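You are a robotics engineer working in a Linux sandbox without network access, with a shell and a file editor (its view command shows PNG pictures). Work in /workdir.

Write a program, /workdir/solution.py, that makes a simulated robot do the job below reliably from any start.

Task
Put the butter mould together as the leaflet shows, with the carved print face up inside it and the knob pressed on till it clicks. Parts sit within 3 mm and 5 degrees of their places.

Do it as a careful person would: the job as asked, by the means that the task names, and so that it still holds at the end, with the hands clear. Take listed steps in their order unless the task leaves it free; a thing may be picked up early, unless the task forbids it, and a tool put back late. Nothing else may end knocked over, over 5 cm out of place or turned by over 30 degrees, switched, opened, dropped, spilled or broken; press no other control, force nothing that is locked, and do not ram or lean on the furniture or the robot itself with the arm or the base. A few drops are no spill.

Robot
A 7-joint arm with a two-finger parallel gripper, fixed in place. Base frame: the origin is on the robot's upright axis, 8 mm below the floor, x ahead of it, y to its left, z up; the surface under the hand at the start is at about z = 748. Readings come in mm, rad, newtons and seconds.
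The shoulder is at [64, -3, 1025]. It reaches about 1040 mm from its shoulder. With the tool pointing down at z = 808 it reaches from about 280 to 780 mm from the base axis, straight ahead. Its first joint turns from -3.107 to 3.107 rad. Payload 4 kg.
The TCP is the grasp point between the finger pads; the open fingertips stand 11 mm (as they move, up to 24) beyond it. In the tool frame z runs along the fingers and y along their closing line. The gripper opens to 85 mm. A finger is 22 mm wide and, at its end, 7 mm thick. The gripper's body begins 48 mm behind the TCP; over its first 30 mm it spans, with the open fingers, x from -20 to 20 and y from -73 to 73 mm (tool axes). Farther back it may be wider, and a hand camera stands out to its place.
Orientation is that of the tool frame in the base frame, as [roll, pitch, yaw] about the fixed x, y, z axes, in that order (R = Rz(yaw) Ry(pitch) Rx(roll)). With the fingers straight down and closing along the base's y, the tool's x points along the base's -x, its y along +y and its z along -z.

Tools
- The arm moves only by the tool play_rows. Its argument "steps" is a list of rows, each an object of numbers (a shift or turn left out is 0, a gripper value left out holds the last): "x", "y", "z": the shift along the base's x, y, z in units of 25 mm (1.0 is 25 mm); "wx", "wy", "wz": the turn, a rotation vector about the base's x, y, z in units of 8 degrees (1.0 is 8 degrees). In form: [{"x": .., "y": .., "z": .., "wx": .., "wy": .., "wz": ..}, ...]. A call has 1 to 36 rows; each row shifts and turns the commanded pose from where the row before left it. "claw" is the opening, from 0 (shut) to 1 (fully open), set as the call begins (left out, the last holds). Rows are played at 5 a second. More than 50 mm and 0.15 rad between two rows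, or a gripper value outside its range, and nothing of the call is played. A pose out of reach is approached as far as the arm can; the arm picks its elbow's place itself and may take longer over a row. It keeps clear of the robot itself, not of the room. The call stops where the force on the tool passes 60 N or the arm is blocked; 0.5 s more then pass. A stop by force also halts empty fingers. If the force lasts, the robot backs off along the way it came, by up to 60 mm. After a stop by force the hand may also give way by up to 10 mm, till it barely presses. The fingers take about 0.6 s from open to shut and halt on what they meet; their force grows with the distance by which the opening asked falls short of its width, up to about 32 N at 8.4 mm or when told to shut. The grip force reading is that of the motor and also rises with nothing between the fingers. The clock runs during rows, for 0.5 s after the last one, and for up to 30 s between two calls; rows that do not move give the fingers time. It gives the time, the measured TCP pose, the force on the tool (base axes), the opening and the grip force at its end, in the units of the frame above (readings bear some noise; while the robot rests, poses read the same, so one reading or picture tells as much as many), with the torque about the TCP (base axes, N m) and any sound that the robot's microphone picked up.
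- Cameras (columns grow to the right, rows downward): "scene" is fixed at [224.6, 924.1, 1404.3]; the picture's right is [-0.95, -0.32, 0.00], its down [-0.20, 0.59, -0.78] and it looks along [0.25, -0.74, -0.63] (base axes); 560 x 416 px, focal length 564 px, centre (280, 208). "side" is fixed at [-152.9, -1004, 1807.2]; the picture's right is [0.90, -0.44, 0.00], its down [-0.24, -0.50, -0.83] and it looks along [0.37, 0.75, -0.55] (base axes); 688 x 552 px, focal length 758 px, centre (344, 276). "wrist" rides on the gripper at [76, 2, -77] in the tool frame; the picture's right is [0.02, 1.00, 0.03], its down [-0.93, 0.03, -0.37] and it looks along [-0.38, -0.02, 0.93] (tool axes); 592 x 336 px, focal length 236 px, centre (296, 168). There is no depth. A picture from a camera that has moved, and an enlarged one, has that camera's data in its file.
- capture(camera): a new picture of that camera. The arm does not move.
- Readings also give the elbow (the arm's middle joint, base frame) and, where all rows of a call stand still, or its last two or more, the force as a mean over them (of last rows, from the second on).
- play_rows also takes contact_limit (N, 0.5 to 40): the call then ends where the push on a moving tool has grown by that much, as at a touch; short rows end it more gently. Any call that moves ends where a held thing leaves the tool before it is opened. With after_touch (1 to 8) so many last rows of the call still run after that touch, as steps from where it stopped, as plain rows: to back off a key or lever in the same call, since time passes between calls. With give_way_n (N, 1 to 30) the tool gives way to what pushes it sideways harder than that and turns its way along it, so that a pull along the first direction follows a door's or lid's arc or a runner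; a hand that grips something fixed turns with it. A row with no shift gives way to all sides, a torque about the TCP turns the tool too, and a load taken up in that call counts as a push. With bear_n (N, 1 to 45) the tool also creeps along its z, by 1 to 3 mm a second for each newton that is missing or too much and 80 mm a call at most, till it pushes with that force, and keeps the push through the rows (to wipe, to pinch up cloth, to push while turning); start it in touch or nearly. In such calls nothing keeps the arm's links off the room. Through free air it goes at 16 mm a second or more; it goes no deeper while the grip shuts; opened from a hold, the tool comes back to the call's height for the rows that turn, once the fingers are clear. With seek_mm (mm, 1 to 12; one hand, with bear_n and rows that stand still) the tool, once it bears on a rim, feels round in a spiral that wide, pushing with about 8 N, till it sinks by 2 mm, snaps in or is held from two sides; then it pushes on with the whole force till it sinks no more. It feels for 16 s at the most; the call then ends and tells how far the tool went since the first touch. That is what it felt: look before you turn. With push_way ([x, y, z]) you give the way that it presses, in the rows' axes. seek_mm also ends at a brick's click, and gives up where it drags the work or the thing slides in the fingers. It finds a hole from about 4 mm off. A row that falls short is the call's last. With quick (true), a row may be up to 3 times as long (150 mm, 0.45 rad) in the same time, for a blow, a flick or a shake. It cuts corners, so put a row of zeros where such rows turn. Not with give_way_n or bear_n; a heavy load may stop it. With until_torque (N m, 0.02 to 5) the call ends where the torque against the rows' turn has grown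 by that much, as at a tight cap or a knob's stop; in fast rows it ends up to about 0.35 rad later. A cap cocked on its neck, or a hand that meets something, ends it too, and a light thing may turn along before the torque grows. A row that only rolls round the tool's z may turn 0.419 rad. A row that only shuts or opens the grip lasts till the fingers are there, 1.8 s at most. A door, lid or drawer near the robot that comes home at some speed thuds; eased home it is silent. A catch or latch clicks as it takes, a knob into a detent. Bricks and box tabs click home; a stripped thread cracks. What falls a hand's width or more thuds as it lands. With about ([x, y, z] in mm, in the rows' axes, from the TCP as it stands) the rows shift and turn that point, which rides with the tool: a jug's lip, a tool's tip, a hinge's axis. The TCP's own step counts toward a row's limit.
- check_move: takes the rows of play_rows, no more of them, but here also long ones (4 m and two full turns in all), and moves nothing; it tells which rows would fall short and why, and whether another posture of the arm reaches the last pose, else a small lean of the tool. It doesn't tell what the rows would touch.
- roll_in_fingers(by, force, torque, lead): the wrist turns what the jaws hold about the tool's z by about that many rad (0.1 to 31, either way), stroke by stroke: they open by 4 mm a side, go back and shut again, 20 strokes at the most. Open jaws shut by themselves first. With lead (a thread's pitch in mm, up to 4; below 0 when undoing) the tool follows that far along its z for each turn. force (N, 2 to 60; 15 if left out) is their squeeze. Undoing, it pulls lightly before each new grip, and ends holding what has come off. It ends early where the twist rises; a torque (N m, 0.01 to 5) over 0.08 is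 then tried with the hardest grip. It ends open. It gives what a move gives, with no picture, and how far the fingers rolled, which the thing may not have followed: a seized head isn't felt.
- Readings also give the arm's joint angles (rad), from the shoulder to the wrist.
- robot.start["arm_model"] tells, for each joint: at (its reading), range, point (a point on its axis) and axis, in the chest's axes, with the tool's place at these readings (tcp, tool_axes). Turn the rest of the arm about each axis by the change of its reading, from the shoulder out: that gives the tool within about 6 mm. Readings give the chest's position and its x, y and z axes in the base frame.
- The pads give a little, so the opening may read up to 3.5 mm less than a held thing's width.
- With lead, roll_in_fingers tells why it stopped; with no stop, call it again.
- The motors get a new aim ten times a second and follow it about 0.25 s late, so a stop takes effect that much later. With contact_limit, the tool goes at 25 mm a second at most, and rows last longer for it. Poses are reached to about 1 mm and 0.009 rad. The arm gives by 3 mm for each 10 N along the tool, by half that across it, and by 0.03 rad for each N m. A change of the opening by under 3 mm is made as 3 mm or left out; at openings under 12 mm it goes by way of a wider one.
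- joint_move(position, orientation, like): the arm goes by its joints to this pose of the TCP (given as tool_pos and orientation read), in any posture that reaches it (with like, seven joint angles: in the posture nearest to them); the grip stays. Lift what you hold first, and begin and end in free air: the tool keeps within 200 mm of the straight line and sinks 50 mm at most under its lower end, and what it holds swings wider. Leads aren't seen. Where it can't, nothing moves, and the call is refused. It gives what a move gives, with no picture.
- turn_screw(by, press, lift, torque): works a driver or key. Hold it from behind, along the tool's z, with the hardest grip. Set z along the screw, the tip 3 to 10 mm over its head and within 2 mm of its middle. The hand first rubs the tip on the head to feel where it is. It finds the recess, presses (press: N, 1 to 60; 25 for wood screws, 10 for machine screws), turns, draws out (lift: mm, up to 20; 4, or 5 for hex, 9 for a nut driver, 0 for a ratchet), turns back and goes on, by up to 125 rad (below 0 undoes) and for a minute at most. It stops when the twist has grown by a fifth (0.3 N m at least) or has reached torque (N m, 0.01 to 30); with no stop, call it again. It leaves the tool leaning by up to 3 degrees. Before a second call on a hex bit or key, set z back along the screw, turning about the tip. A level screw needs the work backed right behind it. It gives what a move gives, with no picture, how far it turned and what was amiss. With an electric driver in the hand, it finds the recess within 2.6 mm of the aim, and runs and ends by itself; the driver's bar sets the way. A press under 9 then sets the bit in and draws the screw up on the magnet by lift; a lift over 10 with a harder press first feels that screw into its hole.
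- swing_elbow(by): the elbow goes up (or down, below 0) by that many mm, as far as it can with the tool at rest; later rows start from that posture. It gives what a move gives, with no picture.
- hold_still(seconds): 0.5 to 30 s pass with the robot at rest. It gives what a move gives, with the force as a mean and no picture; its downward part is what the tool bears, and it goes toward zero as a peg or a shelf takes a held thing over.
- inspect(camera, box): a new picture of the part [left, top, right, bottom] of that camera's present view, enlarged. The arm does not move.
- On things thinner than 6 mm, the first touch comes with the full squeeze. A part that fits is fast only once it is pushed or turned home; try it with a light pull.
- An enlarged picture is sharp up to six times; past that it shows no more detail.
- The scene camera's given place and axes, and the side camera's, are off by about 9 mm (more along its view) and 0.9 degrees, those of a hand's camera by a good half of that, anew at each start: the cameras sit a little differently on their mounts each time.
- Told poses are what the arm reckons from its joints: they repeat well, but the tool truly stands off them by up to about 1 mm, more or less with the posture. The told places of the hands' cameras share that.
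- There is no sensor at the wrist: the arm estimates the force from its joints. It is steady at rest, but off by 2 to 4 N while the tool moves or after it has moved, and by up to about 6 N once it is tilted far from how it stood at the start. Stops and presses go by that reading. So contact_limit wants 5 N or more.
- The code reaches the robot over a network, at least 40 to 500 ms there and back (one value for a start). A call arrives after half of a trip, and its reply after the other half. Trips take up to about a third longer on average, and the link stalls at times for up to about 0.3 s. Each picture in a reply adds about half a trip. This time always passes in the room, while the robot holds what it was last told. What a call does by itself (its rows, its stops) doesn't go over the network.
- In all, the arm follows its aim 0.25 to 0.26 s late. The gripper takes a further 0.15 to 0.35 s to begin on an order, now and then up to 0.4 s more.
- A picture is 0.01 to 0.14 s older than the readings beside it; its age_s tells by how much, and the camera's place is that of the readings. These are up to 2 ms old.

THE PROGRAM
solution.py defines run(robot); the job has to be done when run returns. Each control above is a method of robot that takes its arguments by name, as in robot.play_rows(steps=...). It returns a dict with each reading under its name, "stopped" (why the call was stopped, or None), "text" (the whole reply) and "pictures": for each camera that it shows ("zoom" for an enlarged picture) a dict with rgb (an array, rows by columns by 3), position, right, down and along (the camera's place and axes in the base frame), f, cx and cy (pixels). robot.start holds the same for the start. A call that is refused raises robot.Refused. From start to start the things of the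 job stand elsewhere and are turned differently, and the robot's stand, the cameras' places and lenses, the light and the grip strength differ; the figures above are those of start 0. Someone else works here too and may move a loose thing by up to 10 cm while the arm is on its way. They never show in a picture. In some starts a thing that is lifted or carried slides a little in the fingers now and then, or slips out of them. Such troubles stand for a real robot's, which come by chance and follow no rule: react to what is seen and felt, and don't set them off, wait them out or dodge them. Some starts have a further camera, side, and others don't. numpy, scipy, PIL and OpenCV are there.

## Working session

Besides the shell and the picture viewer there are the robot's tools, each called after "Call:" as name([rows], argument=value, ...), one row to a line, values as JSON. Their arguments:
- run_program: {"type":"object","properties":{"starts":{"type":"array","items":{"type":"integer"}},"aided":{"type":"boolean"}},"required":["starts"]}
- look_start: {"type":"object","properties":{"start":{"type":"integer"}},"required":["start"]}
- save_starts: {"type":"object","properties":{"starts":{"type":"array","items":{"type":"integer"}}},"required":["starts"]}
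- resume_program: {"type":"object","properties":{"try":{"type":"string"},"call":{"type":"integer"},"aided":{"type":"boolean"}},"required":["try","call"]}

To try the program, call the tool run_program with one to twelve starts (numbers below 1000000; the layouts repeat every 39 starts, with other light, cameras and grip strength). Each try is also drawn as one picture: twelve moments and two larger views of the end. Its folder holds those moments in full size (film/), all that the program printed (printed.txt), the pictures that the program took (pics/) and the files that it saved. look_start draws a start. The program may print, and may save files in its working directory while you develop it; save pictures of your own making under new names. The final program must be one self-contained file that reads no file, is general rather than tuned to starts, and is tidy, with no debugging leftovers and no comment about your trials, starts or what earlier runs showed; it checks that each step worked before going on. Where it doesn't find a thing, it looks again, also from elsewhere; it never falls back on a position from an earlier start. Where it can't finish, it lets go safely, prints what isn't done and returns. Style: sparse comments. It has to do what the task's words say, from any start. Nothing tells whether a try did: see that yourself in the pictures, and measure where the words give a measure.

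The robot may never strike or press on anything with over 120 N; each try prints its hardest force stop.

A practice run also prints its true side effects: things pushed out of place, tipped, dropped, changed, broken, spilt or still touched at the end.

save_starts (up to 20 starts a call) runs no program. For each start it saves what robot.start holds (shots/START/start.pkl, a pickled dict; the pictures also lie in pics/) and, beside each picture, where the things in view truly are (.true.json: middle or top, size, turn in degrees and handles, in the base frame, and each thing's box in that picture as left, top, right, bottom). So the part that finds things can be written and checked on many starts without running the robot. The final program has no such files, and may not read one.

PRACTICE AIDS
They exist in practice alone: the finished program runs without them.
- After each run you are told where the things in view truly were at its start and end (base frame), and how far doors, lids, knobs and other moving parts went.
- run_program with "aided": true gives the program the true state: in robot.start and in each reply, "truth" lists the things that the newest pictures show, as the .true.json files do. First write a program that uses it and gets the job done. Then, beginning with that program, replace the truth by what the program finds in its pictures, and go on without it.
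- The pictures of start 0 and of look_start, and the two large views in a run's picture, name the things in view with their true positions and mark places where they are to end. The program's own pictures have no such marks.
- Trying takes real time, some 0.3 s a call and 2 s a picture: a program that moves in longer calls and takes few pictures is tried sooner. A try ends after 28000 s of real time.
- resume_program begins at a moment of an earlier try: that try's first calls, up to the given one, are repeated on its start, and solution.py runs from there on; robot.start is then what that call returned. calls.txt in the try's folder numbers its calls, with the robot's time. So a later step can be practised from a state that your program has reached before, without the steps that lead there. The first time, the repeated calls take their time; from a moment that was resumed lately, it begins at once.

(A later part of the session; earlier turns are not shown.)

```bash
cd /workdir && ls -la . src dev data && wc -l src/*.py && cat src/a_geom.py src/b_parts.py
```

```text
.:
total 108
drwxr-xr-x  9 agent agent  4096 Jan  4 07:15 .
drwxr-xr-x 22 root  root   4096 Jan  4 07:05 ..
drwxr-xr-x 10 agent agent  4096 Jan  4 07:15 data
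drwxr-xr-x  2 agent agent  4096 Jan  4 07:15 dev
drwxr-xr-x  2 agent agent  4096 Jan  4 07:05 pics
drwxr-xr-x 29 agent agent  4096 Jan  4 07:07 runs
drwxr-xr-x 61 agent agent  4096 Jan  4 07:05 shots
-rw-r--r--  1 agent agent 69805 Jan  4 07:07 solution.py
drwxr-xr-x  2 agent agent  4096 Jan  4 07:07 src
drwxr-xr-x  3 agent agent  4096 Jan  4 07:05 start0

data:
total 40
drwxr-xr-x 10 agent agent 4096 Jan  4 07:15 .
drwxr-xr-x  9 agent agent 4096 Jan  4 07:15 ..
drwxr-xr-x  3 agent agent 4096 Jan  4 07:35 017_start39
drwxr-xr-x  3 agent agent 4096 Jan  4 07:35 017_start42
drwxr-xr-x  3 agent agent 4096 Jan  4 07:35 017_start45
drwxr-xr-x  3 agent agent 4096 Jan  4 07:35 017_start49
drwxr-xr-x  3 agent agent 4096 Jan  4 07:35 017_start51
drwxr-xr-x  3 agent agent 4096 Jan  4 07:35 017_start56
drwxr-xr-x  3 agent agent 4096 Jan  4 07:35 017_start60
drwxr-xr-x  3 agent agent 4096 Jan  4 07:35 017_start75

dev:
total 96
drwxr-xr-x 2 agent agent 4096 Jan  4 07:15 .
drwxr-xr-x 9 agent agent 4096 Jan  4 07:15 ..
-rw-r--r-- 1 agent agent 2196 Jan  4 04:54 base0.py
-rwxr-xr-x 1 agent agent  127 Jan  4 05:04 build.sh
-rw-r--r-- 1 agent agent 1607 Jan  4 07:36 data.py
-rw-r--r-- 1 agent agent 1300 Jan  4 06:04 dbg.py
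-rw-r--r-- 1 agent agent  725 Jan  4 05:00 draw.py
-rw-r--r-- 1 agent agent  804 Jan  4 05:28 exp.py
-rw-r--r-- 1 agent agent 1051 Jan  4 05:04 exp_collect.py
-rw-r--r-- 1 agent agent 4892 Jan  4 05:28 expbase.py
-rwxr-xr-x 1 agent agent  310 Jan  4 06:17 l.sh
-rw-r--r-- 1 agent agent  460 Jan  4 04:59 load.py
-rw-r--r-- 1 agent agent 2085 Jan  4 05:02 measure1.py
-rw-r--r-- 1 agent agent  745 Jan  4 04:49 mont.py
-rwxr-xr-x 1 agent agent  213 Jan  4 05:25 p.sh
-rw-r--r-- 1 agent agent  633 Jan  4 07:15 pics.py
-rw-r--r-- 1 agent agent 1923 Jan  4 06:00 plan_test.py
-rwxr-xr-x 1 agent agent  241 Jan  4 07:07 save.sh
-rw-r--r-- 1 agent agent 3425 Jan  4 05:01 shapefit.py
-rw-r--r-- 1 agent agent 1801 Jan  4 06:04 stage_a.py
-rw-r--r-- 1 agent agent 3432 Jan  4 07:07 stage_c.py
-rw-r--r-- 1 agent agent  397 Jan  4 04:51 truth.py
-rw-r--r-- 1 agent agent 2629 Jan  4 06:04 wrap.py

src:
total 92
drwxr-xr-x 2 agent agent  4096 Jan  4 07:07 .
drwxr-xr-x 9 agent agent  4096 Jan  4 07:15 ..
-rw-r--r-- 1 agent agent  8970 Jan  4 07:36 a_geom.py
-rw-r--r-- 1 agent agent  4104 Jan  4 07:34 b_parts.py
-rw-r--r-- 1 agent agent  8600 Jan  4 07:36 c_fit.py
-rw-r--r-- 1 agent agent 16183 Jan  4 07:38 d_find.py
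-rw-r--r-- 1 agent agent  9263 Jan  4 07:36 e_arm.py
-rw-r--r-- 1 agent agent  7900 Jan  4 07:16 f_plan.py
-rw-r--r-- 1 agent agent 14084 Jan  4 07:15 g_job.py
  237 src/a_geom.py
   68 src/b_parts.py
  175 src/c_fit.py
  294 src/d_find.py
  191 src/e_arm.py
  140 src/f_plan.py
  298 src/g_job.py
 1403 total
"""Assemble the butter mould: print, side boards, end boards, yokes, plunger, knob.

Parts are found by fitting their edge models to pictures of the hand camera, which is first
calibrated on the mould base. Lengths are in mm, poses are 4x4 matrices in the base frame.
"""
import collections
import functools
import itertools

import cv2
import numpy as np
from scipy.spatial import ConvexHull
from scipy.spatial.transform import Rotation

X, Y, Z = np.eye(3)
DEG = np.pi / 180


class Mishap(Exception):
    """A step didn't go as planned."""


def check(fine, complaint):
    if not fine:
        raise Mishap(complaint)


# ---------------------------------------------------------------- geometry

def pose(at=(0, 0, 0), turn=(0, 0, 0)):
    T = np.eye(4)
    T[:3, :3] = Rotation.from_rotvec(np.array(turn, float)).as_matrix()
    T[:3, 3] = at
    return T


def poses(at, turns):
    Ts = np.tile(np.eye(4), (len(at), 1, 1))
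    Ts[:, :3, :3], Ts[:, :3, 3] = Rotation.from_rotvec(turns).as_matrix(), at
    return Ts


def spin(axis, angle):
    return pose(turn=axis * angle)


def inv(T):
    out = np.eye(4)
    out[:3, :3] = T[:3, :3].T
    out[:3, 3] = -T[:3, :3].T @ T[:3, 3]
    return out


def apply(T, points):
    return np.asarray(points) @ T[:3, :3].T + T[:3, 3]


def spread(Ts, points):
    """The points under each of a stack of poses."""
    return points @ Ts[:, :3, :3].swapaxes(1, 2) + Ts[:, None, :3, 3]


def shifted(T, by):
    return pose(by) @ T


def moved(T, step):
    """T shifted by step[:3] and turned about its own origin by the rotation vector step[3:]."""
    turn = Rotation.from_rotvec(np.array(step[3:], float)) * Rotation.from_matrix(T[:3, :3])
    return pose(T[:3, 3] + step[:3], turn.as_rotvec())


def offset(A, B):
    return np.r_[B[:3, 3] - A[:3, 3], Rotation.from_matrix(B[:3, :3] @ A[:3, :3].T).as_rotvec()]


def gap(A, B):
    d = offset(A, B)
    return norm(d[:3]), norm(d[3:])


def swing(a, b):
    """The shortest rotation vector that takes direction a to b."""
    axis = np.cross(a, b)
    return (unit(axis) if norm(axis) > 1e-9 else X) * np.arctan2(norm(axis), np.dot(a, b))


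def heading(T):
    return np.arctan2(T[1, 0], T[0, 0])


def wrap(angle):
    return (angle + np.pi) % (2 * np.pi) - np.pi


def norm(v):
    return np.linalg.norm(v, axis=-1)


def unit(v):
    return v / np.maximum(norm(v), 1e-9)[..., None]


def box(*values):
    return np.array(list(itertools.product(*values)), float)


def prism(outline, ys):
    return np.array([(x, y, z) for x, z in outline for y in ys], float)


def mirrored(points):
    return [points, points * (-1, 1, 1)]


def ring(count):
    a = np.arange(count) * 2 * np.pi / count
    return np.c_[np.cos(a), np.sin(a), 0 * a]


def scatter(points, spacing):
    """Points spread over the surface of a convex solid."""
    out = []
    for a, b, c in points[ConvexHull(points).simplices]:
        n = int(max(norm(b - a), norm(c - a), norm(c - b)) / spacing) + 1
        out += [a + (b - a) * i / n + (c - a) * j / n for i in range(n + 1) for j in range(n + 1 - i)]
    out = np.vstack([points, out])
    return out[np.unique(np.round(out / spacing * 1.2), axis=0, return_index=True)[1]]


def far_apart(points, count):
    """The indices of so many points, each as far as can be from those before it."""
    chosen, distance = [], norm(points - points.mean(0)) + 1e6
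    for _ in range(min(count, len(points))):
        chosen.append(distance.argmax())
        distance = np.minimum(distance, norm(points - points[chosen[-1]]))
    return chosen


class Shape:
    """A union of convex solids and turned (radius, height) profiles, with samples of its edges."""

    def __init__(self, solids=(), turned=(), spacing=3.0):
        self.turned = [(np.array(at, float), np.array(profile, float)) for at, profile in turned]
        self.solids = list(solids) + [np.vstack([at + r * ring(12) + z * Z for r, z in profile])
                                      for at, profile in self.turned]
        self.faces = [np.unique(ConvexHull(s).equations.round(5) + 0.0, axis=0) for s in self.solids]
        self.planes = np.vstack(self.faces)
        self.first = np.cumsum([0] + [len(f) for f in self.faces[:-1]])
        self.corners = np.vstack(self.solids)
        self.lo, self.hi = self.corners.min(0), self.corners.max(0)
        self.middle = (self.lo + self.hi) / 2
        self.radius = norm(self.corners - self.middle).max()
        samples = [self._along(a, b, spacing) for s, f in zip(solids, self.faces) for a, b in self._edges(s, f)]
        for at, profile in self.turned:
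            for r, z in profile:
                out = ring(max(12, int(2 * np.pi * r / spacing)))
                samples.append(np.c_[at + r * out + z * Z, np.cross(Z, out)])
        samples = np.vstack(samples)
        samples = samples[np.sort(np.unique(samples[:, :3].round(1), axis=0, return_index=True)[1])]
        filled, inward = self._wedges(samples)
        self.edges = samples[(filled < 0.44) | ((filled > 0.6) & (filled < 0.9))]
        self.ridges = np.c_[samples, inward, np.cos(np.pi * filled)][filled < 0.44]

    @functools.lru_cache(None)
    def landmarks(self, count):
        """Well spread samples of the outer edges: point, direction, and axis and cosine of the wedge behind."""
        lines = self.ridges[:, 3:6, None] * self.ridges[:, None, 3:6]
        return self.ridges[far_apart(np.c_[self.ridges[:, :3], 12 * lines.reshape(-1, 9)], count)]

    def core(self):
        """Points that fill the shape."""
        points = box(*(np.linspace(lo + 2.5, hi - 2.5, int(min((hi - lo) / 3, 30))) for lo, hi in zip(self.lo, self.hi)))
        return points[self.distance(points) < -1.5]

    def skin(self, spacing):
        points = np.vstack([scatter(s, spacing) for s in self.solids])
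        return points[self.distance(points) > -0.2]

    @staticmethod
    def _edges(points, planes):
        on = np.abs(points @ planes[:, :3].T + planes[:, 3]) < 1e-2
        return [(points[i], points[j]) for i, j in itertools.combinations(range(len(points)), 2)
                if (on[i] & on[j]).sum() >= 2]

    @staticmethod
    def _along(a, b, spacing):
        a, b = np.array(a, float), np.array(b, float)
        n = max(1, int(norm(b - a) / spacing))
        return np.c_[a + np.outer((np.arange(n) + 0.5) / n, b - a), np.tile(unit(b - a), (n, 1))]

    def _wedges(self, samples):
        """How much of the space round each edge sample the shape fills, and in which direction."""
        t = samples[:, 3:]
        u = unit(np.cross(t, (0.31, 0.57, 0.76)))
        around = ring(24)[:, :1] * u[:, None] + ring(24)[:, 1:2] * np.cross(t, u)[:, None]
        inside = (self.distance((samples[:, None, :3] + 0.5 * around).reshape(-1, 3)) < 1e-3).reshape(len(t), -1)
        return inside.mean(1), unit((around * inside[..., None]).sum(1))

    def distance(self, points):
        """A lower bound of the distance to the shape; below zero inside it."""
        d = points @ self.planes[:, :3].T + self.planes[:, 3]
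        return np.maximum.reduceat(d, self.first, axis=1).min(1)

    def free_way(self, eye, points, grow):
        """The share of the way from the eye to each point that lies before the shape."""
        d0 = self.planes[:, :3] @ eye + self.planes[:, 3] - grow
        slope = (points - eye) @ self.planes[:, :3].T
        t = -d0 / np.where(np.abs(slope) < 1e-9, 1e-9, slope)
        enter = np.maximum.reduceat(np.where(slope <= -1e-9, t, 0), self.first, axis=1)
        leave = np.minimum.reduceat(np.where(slope > -1e-9, t, 1), self.first, axis=1)
        return np.where(enter < np.minimum(leave, 1), enter, 1).min(1)

    def outline(self, eye):
        """Edge samples (point, direction), with the sides of turned pieces as seen from eye."""
        samples = [self.edges]
        for at, profile in self.turned:
            to_eye = (eye - at) * (1, 1, 0)
            for (r0, z0), (r1, z1) in zip(profile, profile[1:]):
                if z1 - z0 > 2.5:
                    cos = (r0 + (r1 - r0) / (z1 - z0) * (eye[2] - at[2] - z0)) / max(norm(to_eye), 1e-6)
                    for side in (-1, 1) if abs(cos) < 0.95 else ():
                        out = cos * unit(to_eye) + side * np.sqrt(1 - cos ** 2) * np.cross(Z, unit(to_eye))
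                        samples.append(self._along(at + r0 * out + z0 * Z, at + r1 * out + z1 * Z, 2.0))
        return np.vstack(samples)


def slotted(length, width, height, floor, slots):
    """The solids of a slab with lengthwise slots (y, length, width), in order of y."""
    xs, zs = (-length / 2, length / 2), (floor, height)
    solids, y0 = [box(xs, (-width / 2, width / 2), (0, floor))], -width / 2
    for y, long, wide in slots:
        solids += [box(xs, (y0, y - wide / 2), zs)]
        solids += mirrored(box((long / 2, length / 2), (y - wide / 2, y + wide / 2), zs))
        y0 = y + wide / 2
    return solids + [box(xs, (y0, width / 2), zs)]


# ---------------------------------------------------------------- the parts

BASE_TOP, SLOT_FLOOR, SLOT_Y = 36.0, 26.0, 36.0
BLOCK_TOP, BLOCK_FLOOR = 22.0, 9.0
GROOVE_X, NOTCH_X, NOTCH_FLOOR = 61.0, 81.0, 62.0
KNOB_TOP = 32.0
PEG = [(4, 36), (4, 42.5), (2.5, 44)]

SHAPES = {
    "base": Shape(slotted(260, 156, BASE_TOP, SLOT_FLOOR, [(-SLOT_Y, 194.8, 12.7), (SLOT_Y, 194.8, 12.7)]),
                  [((-35, 0, 0), PEG), ((35, 0, 0), PEG)], spacing=4.0),
    "block": Shape(slotted(224, 160, BLOCK_TOP, BLOCK_FLOOR, [(-55, 120, 16), (0, 72, 14), (55, 199, 14)]), spacing=4.0),
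    "print": Shape([box((-54, 54), (-29, 29), (0, 16))]),
    "side board": Shape([box((-54.6, 54.6), (-6, 6), (0, 70))]
                        + mirrored(box((54.6, 67.4), (-6, 2), (0, 70)))
                        + mirrored(box((67.4, 73.5), (-6, 6), (0, 70)))
                        + mirrored(box((73.5, 88.5), (-6, 6), (0, NOTCH_FLOOR)))
                        + mirrored(box((88.5, 97), (-6, 6), (0, 70))), spacing=2.0),
    "end board": Shape([box((-33.5, 33.5), (-6, 6), (0, 60))], spacing=2.0),
    "yoke": Shape([prism([(-56.7, 25), (-56.7, 41), (-50.5, 47), (50.5, 47), (56.7, 41), (56.7, 25)], (-7, 7))]
                  + mirrored(box((42.7, 56.7), (-7, 7), (0, 25))), spacing=2.0),
    "plunger": Shape([box((-54, 54), (-29, 29), (0, 12))],
                     [((0, 0, 0), [(14, 12), (14, 75.5)]), ((0, 0, 0), [(3.9, 75.5), (3.9, 85.4), (2.4, 87)])]),
    "knob": Shape(turned=[((0, 0, 0), [(12, 0), (12, 9)]),
                          ((0, 0, 0), [(18, 9), (21, 13), (21, 25.5), (19, 30), (10, KNOB_TOP)])], spacing=2.0),
    "leaflet": Shape([prism([(0, 0), (134, 265), (193, 0)], (-210, 210))], spacing=8.0),
}

HALF_TURN, QUARTER_TURN = spin(Z, np.pi), spin(Z, np.pi / 2)
SAME = {kind: [np.eye(4), HALF_TURN] for kind in SHAPES}
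SAME["side board"] = SAME["leaflet"] = [np.eye(4)]
SAME["end board"] += [pose(60 * Z, np.pi * X), pose(60 * Z, np.pi * Y)]
SAME["knob"] = [spin(Z, a) for a in np.arange(0, 360, 30) * DEG]

# Turns about its middle after which a part looks nearly, but not quite, the same.
ALIKE = {"block": [np.pi * Z], "side board": [np.pi * X, np.pi * Y, np.pi * Z], "end board": [np.pi / 2 * Y],
         "yoke": [np.pi * X], "knob": [np.pi * X]}

# Where a draining block can hold a part.
RACK = {"side board": (0, 55, BLOCK_FLOOR), "end board": (0, 0, BLOCK_FLOOR), "yoke": (0, -55, BLOCK_FLOOR)}

# Which of a part's own directions can point up when it rests on the table.
UPS = {kind: [Z, Y, -Y, X, -X, -Z] for kind in ("print", "side board", "end board", "yoke", "knob")}
UPS["plunger"] = [Z] + [unit(np.array(v)) for s in (1, -1) for v in ((0, 63.5 * s, -15), (63.5 * s, 0, -40))]

# Closing line, width, and points that the tool's axis may run through.
JAWS = {
    "print": [(Y, 58, [(0, 0, 8), (30, 0, 8), (-30, 0, 8)]), (Z, 16, [(0, 0, 8), (30, 0, 8), (-30, 0, 8)])],
    "side board": [(Y, 12, [(0, 0, 45), (0, 0, 25)]), (Z, 70, [(0, 0, 35), (30, 0, 35), (-30, 0, 35)])],
    "end board": [(Y, 12, [(0, 0, 30)]), (X, 67, [(0, 0, 30), (0, 0, 15), (0, 0, 45)]), (Z, 60, [(0, 0, 30)])],
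    "yoke": [(Y, 14, [(0, 0, 35.5)]), (Z, 22, [(0, 0, 36)])],
    "plunger": [(axis, 28, [(0, 0, 52)]) for axis in ring(12)[:6]],
    "knob": [(axis, 42, [(0, 0, 19)]) for axis in ring(12)[:6]],
}

THINGS = {"base": 1, "leaflet": 1, "block": 2, "side board": 2, "plunger": 1, "print": 1, "end board": 2, "yoke": 2, "knob": 1}

# The leaflet's order: kind, places on the base, depth of the way in, and the parts that guide it.
STEPS = [
    ("print", [pose(BASE_TOP * Z)], 8.0, ["base"]),
    ("side board", [T @ pose((0, -SLOT_Y, SLOT_FLOOR)) for T in (np.eye(4), HALF_TURN)], 10.0, ["base"]),
    ("end board", [pose((x, 0, BASE_TOP)) @ QUARTER_TURN for x in (-GROOVE_X, GROOVE_X)], 60.0, ["side board"]),
    ("yoke", [pose((x, 0, SLOT_FLOOR + NOTCH_FLOOR - 25)) @ QUARTER_TURN for x in (-NOTCH_X, NOTCH_X)], 33.0, ["side board"]),
    ("plunger", [pose((BASE_TOP + 16) * Z)], 44.0, ["side board", "end board"]),
    ("knob", [pose((BASE_TOP + 16 + 75.5) * Z)], 11.5, ["plunger"]),
]
```

```bash
cd /workdir && cat src/c_fit.py
```

```text
# ---------------------------------------------------------------- fitting models to pictures

class Part:
    def __init__(self, kind, T, shape=None):
        self.kind, self.T, self.shape = kind, T, shape or SHAPES[kind]
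        self.score = self.shown = 0.0

    def at(self, T):
        return Part(self.kind, T, self.shape)

    @property
    def middle(self):
        return apply(self.T, self.shape.middle)

    @property
    def corners(self):
        return apply(self.T, self.shape.corners)

    def distance(self, points):
        return self.shape.distance(apply(inv(self.T), points))

    def free_way(self, eye, points, grow=-0.15):
        ray, centre = points - eye, self.middle - eye
        nearest = np.clip(ray @ centre / (ray * ray).sum(1), 0, 1)
        near = norm(ray * nearest[:, None] - centre) < self.shape.radius + 2 * abs(grow)
        share = np.ones(len(points))
        if near.any():
            back = inv(self.T)
            share[near] = self.shape.free_way(apply(back, eye), apply(back, points[near]), grow)
        return share


def camera_pose(picture):
    T = np.eye(4)
    T[:3, :3] = Rotation.from_matrix(np.c_[picture["right"], picture["down"], picture["along"]]).as_matrix()
    T[:3, 3] = picture["position"]
    return T


class View:
    """A picture, the camera's told pose, its correction, the play (mm) left in that, and the robot's parts in it."""

    def __init__(self, picture, fix, screens=(), play=0.25):
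        self.told, self.fix, self.screens, self.play = camera_pose(picture), fix, list(screens), play
        self.f, self.centre = picture["f"], np.array([picture["cx"], picture["cy"]]) - 0.5
        self.image = cv2.GaussianBlur(np.asarray(picture["rgb"], np.float32), (0, 0), 0.7)
        self.size = np.array(self.image.shape[1::-1])

    @property
    def T(self):
        return self.told @ self.fix

    def project(self, points):
        local = apply(inv(self.T), points)
        return self.centre + self.f * local[:, :2] / np.maximum(local[:, 2:], 1.0), local

    def rays(self, uv):
        return np.c_[(uv - self.centre) / self.f, np.ones(len(uv))] @ self.T[:3, :3].T

    def sees(self, points, others=()):
        uv, local = self.project(points)
        seen = (local[:, 2] > 20) & (uv > 4).all(1) & (uv < self.size - 5).all(1)
        eye = self.T[:3, 3]
        for part, grow in [(p, -0.15) for p in others] + [(p, 2.0) for p in self.screens]:
            if seen.any():
                seen[seen] = part.free_way(eye, points[seen], grow) >= 1
        return seen

    def colours(self, uv):
        uv = np.asarray(uv, np.float32)
        flat = uv.reshape(len(uv), -1, 2)
        return cv2.remap(self.image, flat, None, cv2.INTER_LINEAR,
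                         borderMode=cv2.BORDER_REPLICATE).reshape(uv.shape[:-1] + (3,))

    def edge_samples(self, part, others):
        """The part's edge samples that this picture shows, in the part's frame."""
        samples = part.shape.outline(apply(inv(part.T), self.T[:3, 3]))
        return samples[self.sees(apply(part.T, samples[:, :3]), [part, *others])]

    def match(self, part, samples, reach):
        """For each sample, how far (px) across its edge the picture shows one, and how clearly."""
        points = apply(part.T, samples[:, :3])
        uv, local = self.project(points)
        scale = self.f / local[:, 2]
        along = self.project(points + samples[:, 3:] @ part.T[:3, :3].T)[0] - uv
        foreshortened = norm(along) / scale
        along = unit(along)
        across = along[:, ::-1] * (1, -1)
        span = np.clip(reach * scale, 1.6, 30)
        n = int(span.max()) + 2
        steps = np.arange(-n - 1, n + 2.0)
        strip = self.colours(uv[:, None, None] + steps[:, None, None] * across[:, None, None]
                             + np.array([-2.4, -0.8, 0.8, 2.4])[:, None] * along[:, None, None])
        profile = strip.mean(2)
        level = profile.mean(2)
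        slope = norm(profile[:, 2:] - profile[:, :-2]) / (level[:, 2:] + level[:, :-2] + 160)
        ripple = norm(strip[:, 1:-1, 2:].mean(2) - strip[:, 1:-1, :2].mean(2)) / (2 * level[:, 1:-1] + 160)
        before, here, after = slope[:, :-2], slope[:, 1:-1], slope[:, 2:]
        place = steps[2:-2] + np.clip(0.5 * (after - before) / np.maximum(2 * here - before - after, 1e-6), -0.5, 0.5)
        clear = np.maximum(here - 0.5 * ripple[:, 1:-1] - 0.008, 0)
        clear = clear / (clear + 0.03) * ((here >= before) & (here > after) & (np.abs(place) < span[:, None]))
        best = (clear * np.exp(-(place / span[:, None]) ** 2)).argmax(1)
        rows = np.arange(len(best))
        lever = np.c_[across, -(across * local[:, :2]).sum(1) / local[:, 2]] * scale[:, None]
        return place[rows, best], clear[rows, best] * np.minimum(1, 2 * foreshortened), scale, lever, points, local

    def support(self, part, others):
        """Points on the part's visible edges, their weights (more for rare directions) and how well each is met."""
        samples = self.edge_samples(part, others)
        weight = (10 + ((samples[:, 3:] @ samples[:, 3:].T) ** 2 > 0.8).sum(1)) ** -0.5
        met = np.minimum(1, 3 * self.match(part, samples, 0.6)[1]) if len(samples) else weight
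        return apply(part.T, samples[:, :3]), weight, met


def fit(parts, views, others=(), slack=(3, 3, 0.7, 0.002, 0.002, 0.03), axes=np.eye(4),
        reaches=(3, 2, 1.2, 0.7, 0.5), lens=None):
    """Move the parts as one body till their edges meet the pictures', and score them.

    slack is how far the first part may be from its present pose: along the axes and about them.
    With lens, the camera's slack in mm and rad, the views are corrected too, and their common correction is returned.
    """
    scenes = [[q for q in list(parts) + [o for o in others if o not in parts] if q is not p] for p in parts]
    start, fixes, errors = parts[0].T, [view.fix for view in views], np.zeros((1 + len(views), 6))
    slack = np.r_[slack, np.repeat([lens or (1e-3, 1e-6)] + [(view.play, 0.0006) for view in views], 3)]
    frame = np.eye(len(slack))
    frame[:3, :3] = frame[3:6, 3:6] = axes[:3, :3]
    prior = frame @ np.diag(slack ** -2) @ frame.T
    for k, reach in enumerate(reaches):
        if k % 2 == 0:
            shown = [(i, v, p, v.edge_samples(p, scene)) for i, v in enumerate(views) for p, scene in zip(parts, scenes)]
        found = [np.zeros((0, 3 + len(slack)))]
        for i, view, part, samples in shown:
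            if len(samples):
                miss, clear, scale, lever, points, local = view.match(part, samples, reach)
                J = np.zeros((len(miss), len(slack)))
                push = lever @ view.T[:3, :3].T
                J[:, :6] = np.c_[push, np.cross(points - parts[0].T[:3, 3], push)]
                J[:, 6:12] = J[:, 12 + 6 * i:18 + 6 * i] = -np.c_[lever, np.cross(local, lever)]
                found.append(np.c_[miss, clear / (0.8 ** 2 + (0.5 * scale) ** 2), np.maximum(1.2, reach * scale), J])
        found = np.vstack(found)
        miss, weight, width, J = found[:, 0], found[:, 1], found[:, 2], found[:, 3:]
        now, step = np.r_[offset(start, parts[0].T), errors.ravel()], np.zeros(len(slack))
        for tight in (1.0, 0.6, 0.4, 0.4):
            w = weight / (1 + ((miss - J @ step) / (tight * width)) ** 2) ** 2
            step = np.linalg.solve(J.T @ (J * w[:, None]) + prior, J.T @ (w * miss) - prior @ now)
        change = pose(parts[0].T[:3, 3] + step[:3], step[3:6]) @ pose(-parts[0].T[:3, 3])
        errors += step[6:].reshape(-1, 6)
        for part in parts:
            part.T = change @ part.T
        for view, fix, error in zip(views, fixes, errors[0] + errors[1:]):
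            view.fix = fix @ pose(error[:3], error[3:])
    for part, scene in zip(parts, scenes):
        _, weight, met = map(np.concatenate, zip(*(view.support(part, scene) for view in views)))
        part.score, part.shown = weight @ met / (1 + weight.sum()), weight.sum()
    if lens:
        return fixes[0] @ pose(errors[0, :3], errors[0, 3:])
    for view, fix in zip(views, fixes):
        view.fix = fix


def align(view, parts, lens=(0.5, 0.003), reaches=(3, 2), others=()):
    """Correct the view's camera till the parts meet the picture; how well they then do."""
    copies = [p.at(p.T) for p in parts]
    fit(copies, [view], others, np.repeat((1e-3, 1e-6), 3), reaches=reaches, lens=lens)
    return joint_score(copies)


def joint_score(parts):
    return sum(p.score * (p.shown + 1) for p in parts) / (1 + sum(p.shown for p in parts))


def best(parts):
    return max(parts, key=lambda part: part.score)
```

```bash
cd /workdir && cat src/d_find.py
```

```text
# ---------------------------------------------------------------- searching pictures for parts

DIRECTIONS, COARSE = 8, 3


class Clues:
    """The edges in a view that no known part explains, and how far one sees past the known parts."""

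    def __init__(self, view, known=()):
        self.view, image = view, view.image
        level = cv2.GaussianBlur(image.mean(2), (0, 0), 1.5)
        slopes = [cv2.Sobel(image, cv2.CV_32F, *order) / (8 * level[..., None] + 640) for order in ((1, 0), (0, 1))]
        xx, xy, yy = ((a * b).sum(2) for a, b in itertools.combinations_with_replacement(slopes, 2))
        angle = np.arctan2(2 * xy, xx - yy) / 2
        dx, dy = (np.int16(1000 * np.sqrt(xx + yy) * f(angle)) for f in (np.cos, np.sin))
        self.edges = cv2.Canny(dx, dy, 16, 30, L2gradient=True)
        self.direction = (angle / np.pi + 0.5) * DIRECTIONS
        self.blue = np.uint8(image[..., 2] > 1.12 * image[..., 0] + 6)
        self.bare = cv2.distanceTransform(self.blue, cv2.DIST_L2, 3)
        uv = np.stack(np.meshgrid(*(np.arange(1, n + COARSE, COARSE) for n in view.size)), -1)
        self.depth = np.full(uv.shape[:2], 2000.0)
        self.rays = view.rays(uv.reshape(-1, 2)) * 2000
        self.taken, self.points, self.met = np.zeros_like(self.edges), np.zeros((0, 3)), np.zeros(0)
        for screen in view.screens:
            self.cover(screen, 3.0)
        self.explain(known)

    def confine(self, top):
        """Leave out the table's rim and what lies beside it."""
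        eye = self.view.T[:3, 3]
        height = eye[2] - top[0, 2]
        beyond, above = (outside(top, eye + self.rays * h / np.maximum(-self.rays[:, 2:], 1)).reshape(self.depth.shape)
                         for h in (height, height - 110))
        self.depth[(beyond > 35) & (above > 0)] = 0
        rim = cv2.HoughLinesP(cv2.dilate(self.edges * self.enlarged(beyond > -15), np.ones((2, 2))), 1, 0.25 * DEG, 60,
                              minLineLength=140 * self.view.f / height, maxLineGap=3)
        if rim is not None:
            cv2.polylines(self.taken, rim.reshape(-1, 2, 2), False, 1, 2)
        self.edges[self.taken > 0] = 0

    def enlarged(self, mask):
        return mask.repeat(COARSE, 0).repeat(COARSE, 1)[:self.view.size[1], :self.view.size[0]]

    def cover(self, part, grow=-0.15):
        eye = self.view.T[:3, 3]
        share = part.free_way(eye, eye + self.rays, grow).reshape(self.depth.shape)
        self.depth = np.minimum(self.depth, 2000 * share)
        if part.kind not in THINGS or part.kind == "leaflet":
            self.edges[self.enlarged(share < 1)] = 0
        kept = part.free_way(eye, self.points) >= 1
        self.points, self.met = self.points[kept], self.met[kept]

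    def explain(self, parts):
        view = self.view
        for part in parts:
            self.cover(part)
        for part in parts:
            others = [p for p in parts if p is not part]
            samples, (points, _, met) = view.edge_samples(part, others), view.support(part, others)
            ends = [view.project(apply(part.T, samples[:, :3] + s * samples[:, 3:]))[0] for s in (-2, 2)]
            cv2.polylines(self.taken, np.int32(np.stack(ends, 1).round()), False, 1, 2)
            self.points, self.met = np.vstack([self.points, points]), np.r_[self.met, met]
        self.edges[self.taken > 0] = 0
        self.__dict__.pop("to_edge", None)

    def weigh(self, part, known):
        """For and against a part: its own new edges should show, and the known edges behind it shouldn't."""
        points, weight, met = self.view.support(part, known)
        u, v = np.int32(self.view.project(points)[0].round()).T
        weight, met = weight * np.where(self.taken[v, u], 0.2, 1), np.where(self.bare[v, u] > 3, 0, met)
        hidden = self.met[part.free_way(self.view.T[:3, 3], self.points, -2.5) < 1]
        return weight @ met + 0.1 * (1 - hidden).sum(), weight.sum() + 0.1 * len(hidden)

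    def to_edge(self):
        """For each direction, every pixel's distance to an edge that runs that way."""
        apart = (np.abs((self.direction - k + DIRECTIONS / 2) % DIRECTIONS - DIRECTIONS / 2) for k in range(DIRECTIONS))
        return np.array([cv2.distanceTransform(np.uint8((self.edges == 0) | (d > 0.85)), cv2.DIST_L2, 3) for d in apart])

    def locate(self, local):
        """The pixels of points in the camera's frame, their scale, and whether they can be seen."""
        scale = self.view.f / np.maximum(local[2], 1)
        u, v = (np.int32(local[i] * scale + np.float32(self.view.centre[i] + 0.5)) for i in (0, 1))
        seen = (local[2] > 20) & (u > 1) & (v > 1) & (u < self.view.size[0] - 2) & (v < self.view.size[1] - 2)
        u, v = u * seen, v * seen
        return u, v, scale, seen & (local[2] < self.depth[v // COARSE, u // COARSE] + 5)

    def carves(self, points, tolerance):
        """Whether the bare table shows through each point, and whether the point is in sight at all."""
        u, v, scale, seen = self.locate(np.moveaxis(np.float32(apply(inv(self.view.T), points)), -1, 0))
        return seen & (self.bare[v, u] > 1.5 + tolerance * scale), seen

    def tally(self, marks, Ts, tolerance):
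        """For each pose, how many of the landmarks meet an edge, and how many are in sight."""
        local, marks = np.float32(inv(self.view.T) @ Ts), np.float32(marks)
        at, along, inward, wedge = marks[:, :3], marks[:, 3:6], marks[:, 6:9], marks[:, 9]
        turn = local[:, :3, :3].swapaxes(0, 1)
        points, run = turn @ at.T + local[:, :3, 3].T[..., None], turn @ along.T
        u, v, scale, seen = self.locate(points)
        aside = np.sqrt(np.maximum((points * points).sum(0) - (points * run).sum(0) ** 2, 0))
        seen &= -(points * (turn @ inward.T)).sum(0) < wedge * aside
        du, dv = run[:2] * points[2] - points[:2] * run[2]
        seen &= (du * du + dv * dv > (0.3 * points[2]) ** 2) & (self.taken[v, u] == 0)
        way = np.int32(np.arctan2(dv, du) * np.float32(DIRECTIONS / np.pi) + np.float32(DIRECTIONS + 0.5)) % DIRECTIONS
        near = np.maximum(1 - (self.to_edge[way, v, u] / (1.5 + tolerance * scale)) ** 2, 0)
        return (np.where(self.bare[v, u] > 2 + tolerance * scale, -1, near) * seen).sum(1), seen.sum(1)


def rate(shape, Ts, clues, tolerance, count=80):
    """A rough rating, up to 1, of how well each pose explains the clues."""
    marks, found, total = shape.landmarks(count), np.zeros(len(Ts)), np.full(len(Ts), 0.2 * count)
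    middles = spread(Ts, shape.middle[None])[:, 0]
    for clue in clues:
        uv, local = clue.view.project(middles)
        beyond = np.maximum(-uv, uv - clue.view.size).max(1) * np.maximum(local[:, 2], 1) / clue.view.f
        shown = np.flatnonzero(beyond < shape.radius)
        for rows in np.array_split(shown, len(shown) // 1000 + 1):
            met, seen = clue.tally(marks, Ts[rows], tolerance)
            found[rows] += met
            total[rows] += seen
    return found / total


def distinct_best(shape, Ts, rating, count, cell):
    """The best poses, with no two in the same cell of places."""
    order = np.argsort(-rating)[:40 * count]
    corners = spread(Ts[order], box(*zip(shape.lo, shape.hi)))
    keys = np.round(np.c_[corners.mean(1), corners.std(1), (corners[..., 0] * corners[..., 1]).mean(1)
                          / shape.radius - corners[..., 0].mean(1) * corners[..., 1].mean(1) / shape.radius] / cell)
    return Ts[order[np.sort(np.unique(keys, axis=0, return_index=True)[1])[:count]]]


def sift(shape, seeds, clues, freedom, stages, axes=np.eye(4)):
    """Narrow the seeds down to a few poses, shaking the best at each stage along and about the free axes."""
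    chance, Ts = np.random.default_rng(0), seeds
    for k, (tolerance, keep, shakes) in enumerate(stages):
        Ts = distinct_best(shape, Ts, rate(shape, Ts, clues, tolerance, 80 if k else 40), keep, 1.2 * tolerance)
        parents = np.repeat(Ts, shakes, axis=0)
        steps = chance.normal(size=(len(parents), 6)) * freedom * tolerance * np.repeat((0.5, 0.6 / shape.radius), 3)
        steps *= chance.choice((0.4, 1.0), (len(parents), 1))
        middles = spread(parents, shape.middle[None])[:, 0]
        parents[:, :3, 3] -= middles
        Ts = np.vstack([Ts, poses(middles + steps[:, :3] @ axes[:3, :3].T, steps[:, 3:] @ axes[:3, :3].T) @ parents])
    return Ts


def resting(kind, up, yaw, at):
    """The pose of a part that rests with its middle over a point, with one of its own directions up."""
    T = spin(Z, yaw) @ pose(turn=swing(up, Z))
    return shifted(T, at - np.r_[apply(T, SHAPES[kind].middle)[:2], apply(T, SHAPES[kind].corners)[:, 2].min()])


def laid_out(kind, ups, spots, relief, clues, step, tolerance):
    """Poses of a part laid at the spots in every heading, without those that the bare table shows through."""
    shape, found = SHAPES[kind], [np.zeros((0, 4, 4))]
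    probes = shape.core[far_apart(shape.core, 24)]
    for up in ups:
        level = resting(kind, up, 0, np.zeros(3))
        weight = apply(level, shape.core[norm(shape.core - shape.middle).argmin()])
        under = np.c_[spots[:, :2], relief.under(spots)]
        carved, seen = np.any([c.carves(under + weight[2] * Z, tolerance + norm(weight[:2])) for c in clues], axis=0)
        at = under[seen & ~carved & (under[:, 2] < relief.table + 125)]
        turn = np.pi if any(np.allclose(same[:3, :3] @ up, up) for same in SAME[kind][1:]) else 2 * np.pi
        for yaw in np.arange(0, turn, min(0.9 * step / shape.radius, 0.2)) if kind != "knob" or up[2] < 0.9 else (0,):
            Ts = poses(at * (1, 1, 0), 0 * at) @ spin(Z, yaw) @ level
            points = spread(Ts, probes)
            rise = (relief.under(points) - points[..., 2]).max(1) + apply(level, probes)[:, 2].min()
            Ts[:, 2, 3] += rise
            points[..., 2] += rise[:, None]
            kept = np.flatnonzero(rise < relief.table + 125)
            for clue in clues:
                kept = kept[~clue.carves(points[kept, :8], tolerance)[0].any(1)]
            found.append(Ts[kept])
    return np.vstack(found)


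def table_top(clues, table):
    """The outline of the table's blue top."""
    spots = box(np.arange(100, 1100, 10.0), np.arange(-800, 1000, 10.0), (table,))
    blue, seen = np.sum([clue.carves(spots, 0) for clue in clues], axis=0)
    _, patches = cv2.connectedComponents(np.uint8(2 * blue > seen).reshape(100, -1), connectivity=4)
    spots = spots[patches.ravel() == 1 + np.bincount(patches.ravel(), minlength=2)[1:].argmax()]
    check(len(spots) > 200, "the table isn't to be seen")
    return spots[ConvexHull(spots[:, :2]).vertices]


def outside(top, points):
    sides = ConvexHull(top[:, :2]).equations
    return (points[:, :2] @ sides[:, :2].T + sides[:, 2]).max(1)


def spots_on(top, step, margin=20.0):
    spots = box(*(np.arange(lo - margin, hi + margin, step) for lo, hi in zip(top.min(0)[:2], top.max(0)[:2])), top[:1, 2])
    return spots[(outside(top, spots) < margin) & (norm(spots[:, :2]) < 1050)]


LEVEL, FREE = np.array([1, 1, 0, 0, 0, 1]), np.ones(6)


class Search:
    """Finds parts in a set of views, each among the edges that those found before it leave unexplained."""

    def __init__(self, views, known, top, centre=None, radius=np.inf):
        self.views, self.known, self.top = views, list(known), top
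        self.centre, self.radius = top[0] if centre is None else centre, radius
        for view in views if known else ():
            align(view, self.known)
        self.clues = [Clues(view, self.known) for view in views]
        for clue in self.clues:
            clue.confine(top)

    def add(self, part):
        self.known.append(part)
        for clue in self.clues:
            if part.shape.radius > 120:
                align(clue.view, self.known)
            clue.explain([part])

    def spots(self, step):
        spots = spots_on(self.top, step)
        return spots[norm((spots - self.centre)[:, :2]) < self.radius]

    def lying(self, kind, ups, step, on=None):
        relief = Relief(self.top[0, 2], self.known if on is None else on)
        return laid_out(kind, ups, self.spots(step), relief, self.clues, step, step)

    def slots(self, kind):
        """The places made for the part, and poses on the way into them."""
        racks = [p.T @ pose(RACK[kind]) for p in self.known if p.kind == "block" and kind in RACK]
        seats = [p.T @ shifted(place, up * Z) for p in self.known for name, places, depth, _ in STEPS
                 if p.kind == "base" and name == kind for place in places for up in np.arange(0, depth + 3, 3.0)]
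        return np.reshape(racks + seats, (-1, 4, 4))

    def upright(self, kind):
        if kind == "leaflet":
            spots = self.spots(12)
            facing = np.outer(np.arctan2(spots[:, 1], spots[:, 0]), Z)
            return self.pursue(kind, np.vstack([poses(spots, facing + a * Z) for a in np.arange(-1, 1, 0.05)]), LEVEL, 12)
        step = 12 if kind in ("base", "block") else 8
        homes = [p.T @ T @ pose(RACK[kind]) for p in self.known if p.kind == "block" and kind in RACK for T in SAME["block"]]
        return self.pursue(kind, self.lying(kind, [Z], step), LEVEL, step, homes)

    def level(self, kind):
        return self.pursue(kind, self.lying(kind, UPS[kind], 8), LEVEL, 8)

    def tilted(self, kind):
        ups = unit(box(*[np.linspace(-1, 1, 12)] * 3))
        ups = ups[np.all([ups @ (1, 2, 4) >= apply(same, ups) @ (1, 2, 4) - same[:3, 3] @ (1, 2, 4) - 1e-6 for same in SAME[kind]], axis=0)]
        ups = ups[far_apart(ups, 70 // len(SAME[kind]) + 3)]
        return self.pursue(kind, np.vstack([self.slots(kind), self.lying(kind, ups, 14)]), FREE, 12)

    def pursue(self, kind, seeds, freedom, tolerance, likely=()):
        shape, free = SHAPES[kind], freedom is FREE
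        stages = [(tolerance, 1500, 14), (8, 600, 25), (5, 200, 50), (3.5, 60, 100), (2, 20, 150), (1.5, 20, 0)] if free \
            else [(tolerance, 400, 10), (5, 100, 15), (2.5, 30, 20), (1.5, 20, 0)]
        Ts = sift(shape, np.vstack([seeds, [np.eye(4)]]), self.clues, freedom, stages)
        parts = [self.fitted(kind, T, free) for T in [*likely, *distinct_best(shape, Ts, -np.arange(len(Ts)), 4, 8)]]
        T = best(parts).T
        parts += [self.fitted(kind, T @ pose(shape.middle, turn) @ pose(-shape.middle), free) for turn in ALIKE.get(kind, ())]
        return best(parts)

    def fitted(self, kind, T, free):
        part = Part(kind, T)
        fit([part], self.views, self.known, (4, 4, 4, 0.1, 0.1, 0.1) if free else (4, 4, 1, 0.003, 0.003, 0.1), reaches=(4, 3, 2, 1.2, 0.7))
        found, total = np.sum([clue.weigh(part, self.known) for clue in self.clues], axis=0)
        core = apply(part.T, part.shape.core[::7])
        clash = sum((p.distance(core) < -1).mean() for p in self.known)
        sunk = max(0, self.top[0, 2] - part.corners[:, 2].min() - 3) if self.known else 0
        part.a, part.b = part.score, found / (total + 3) - 4 * clash - 0.04 * sunk
        part.score = part.b
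        return part


def find_in_hand(part, tool, views, scene, guesses):
    """The held part as the views show it. It may have slid along the pads, or turned about their closing line."""
    roll = 0.1 if part.kind in ("plunger", "knob") else 0.008

    def fitted(T):
        copy = part.at(T)
        fit([copy], views, scene, (2, 0.7, 2, 0.006, 0.03, roll), tool, (3.5, 3, 2, 1.5, 1, 0.7, 0.5))
        return copy

    found = best(map(fitted, [part.T, *guesses]))
    dbg("first", found.score)
    if found.score < 0.9:
        steps = box(np.arange(-21, 22, 3.0), (0,), np.arange(-12, 43, 3.0), (0,), np.arange(-0.9, 0.91, 0.06), (0,))
        seeds = tool @ poses(steps[:, :3], steps[:, 3:]) @ inv(tool) @ part.T
        Ts = sift(part.shape, seeds, [Clues(view, scene) for view in views], (1, 0.3, 1, 0, 1, 10 * roll),
                  [(3, 200, 10), (1.5, 60, 20), (0.8, 20, 0)], tool)
        rival = best(map(fitted, distinct_best(part.shape, Ts, -np.arange(len(Ts)), 5, 3)))
        found = rival if rival.score > found.score + min(0.02 + np.dot(gap(found.T, rival.T), (0.01, 0.3)), 0.15) else found
    return found
```

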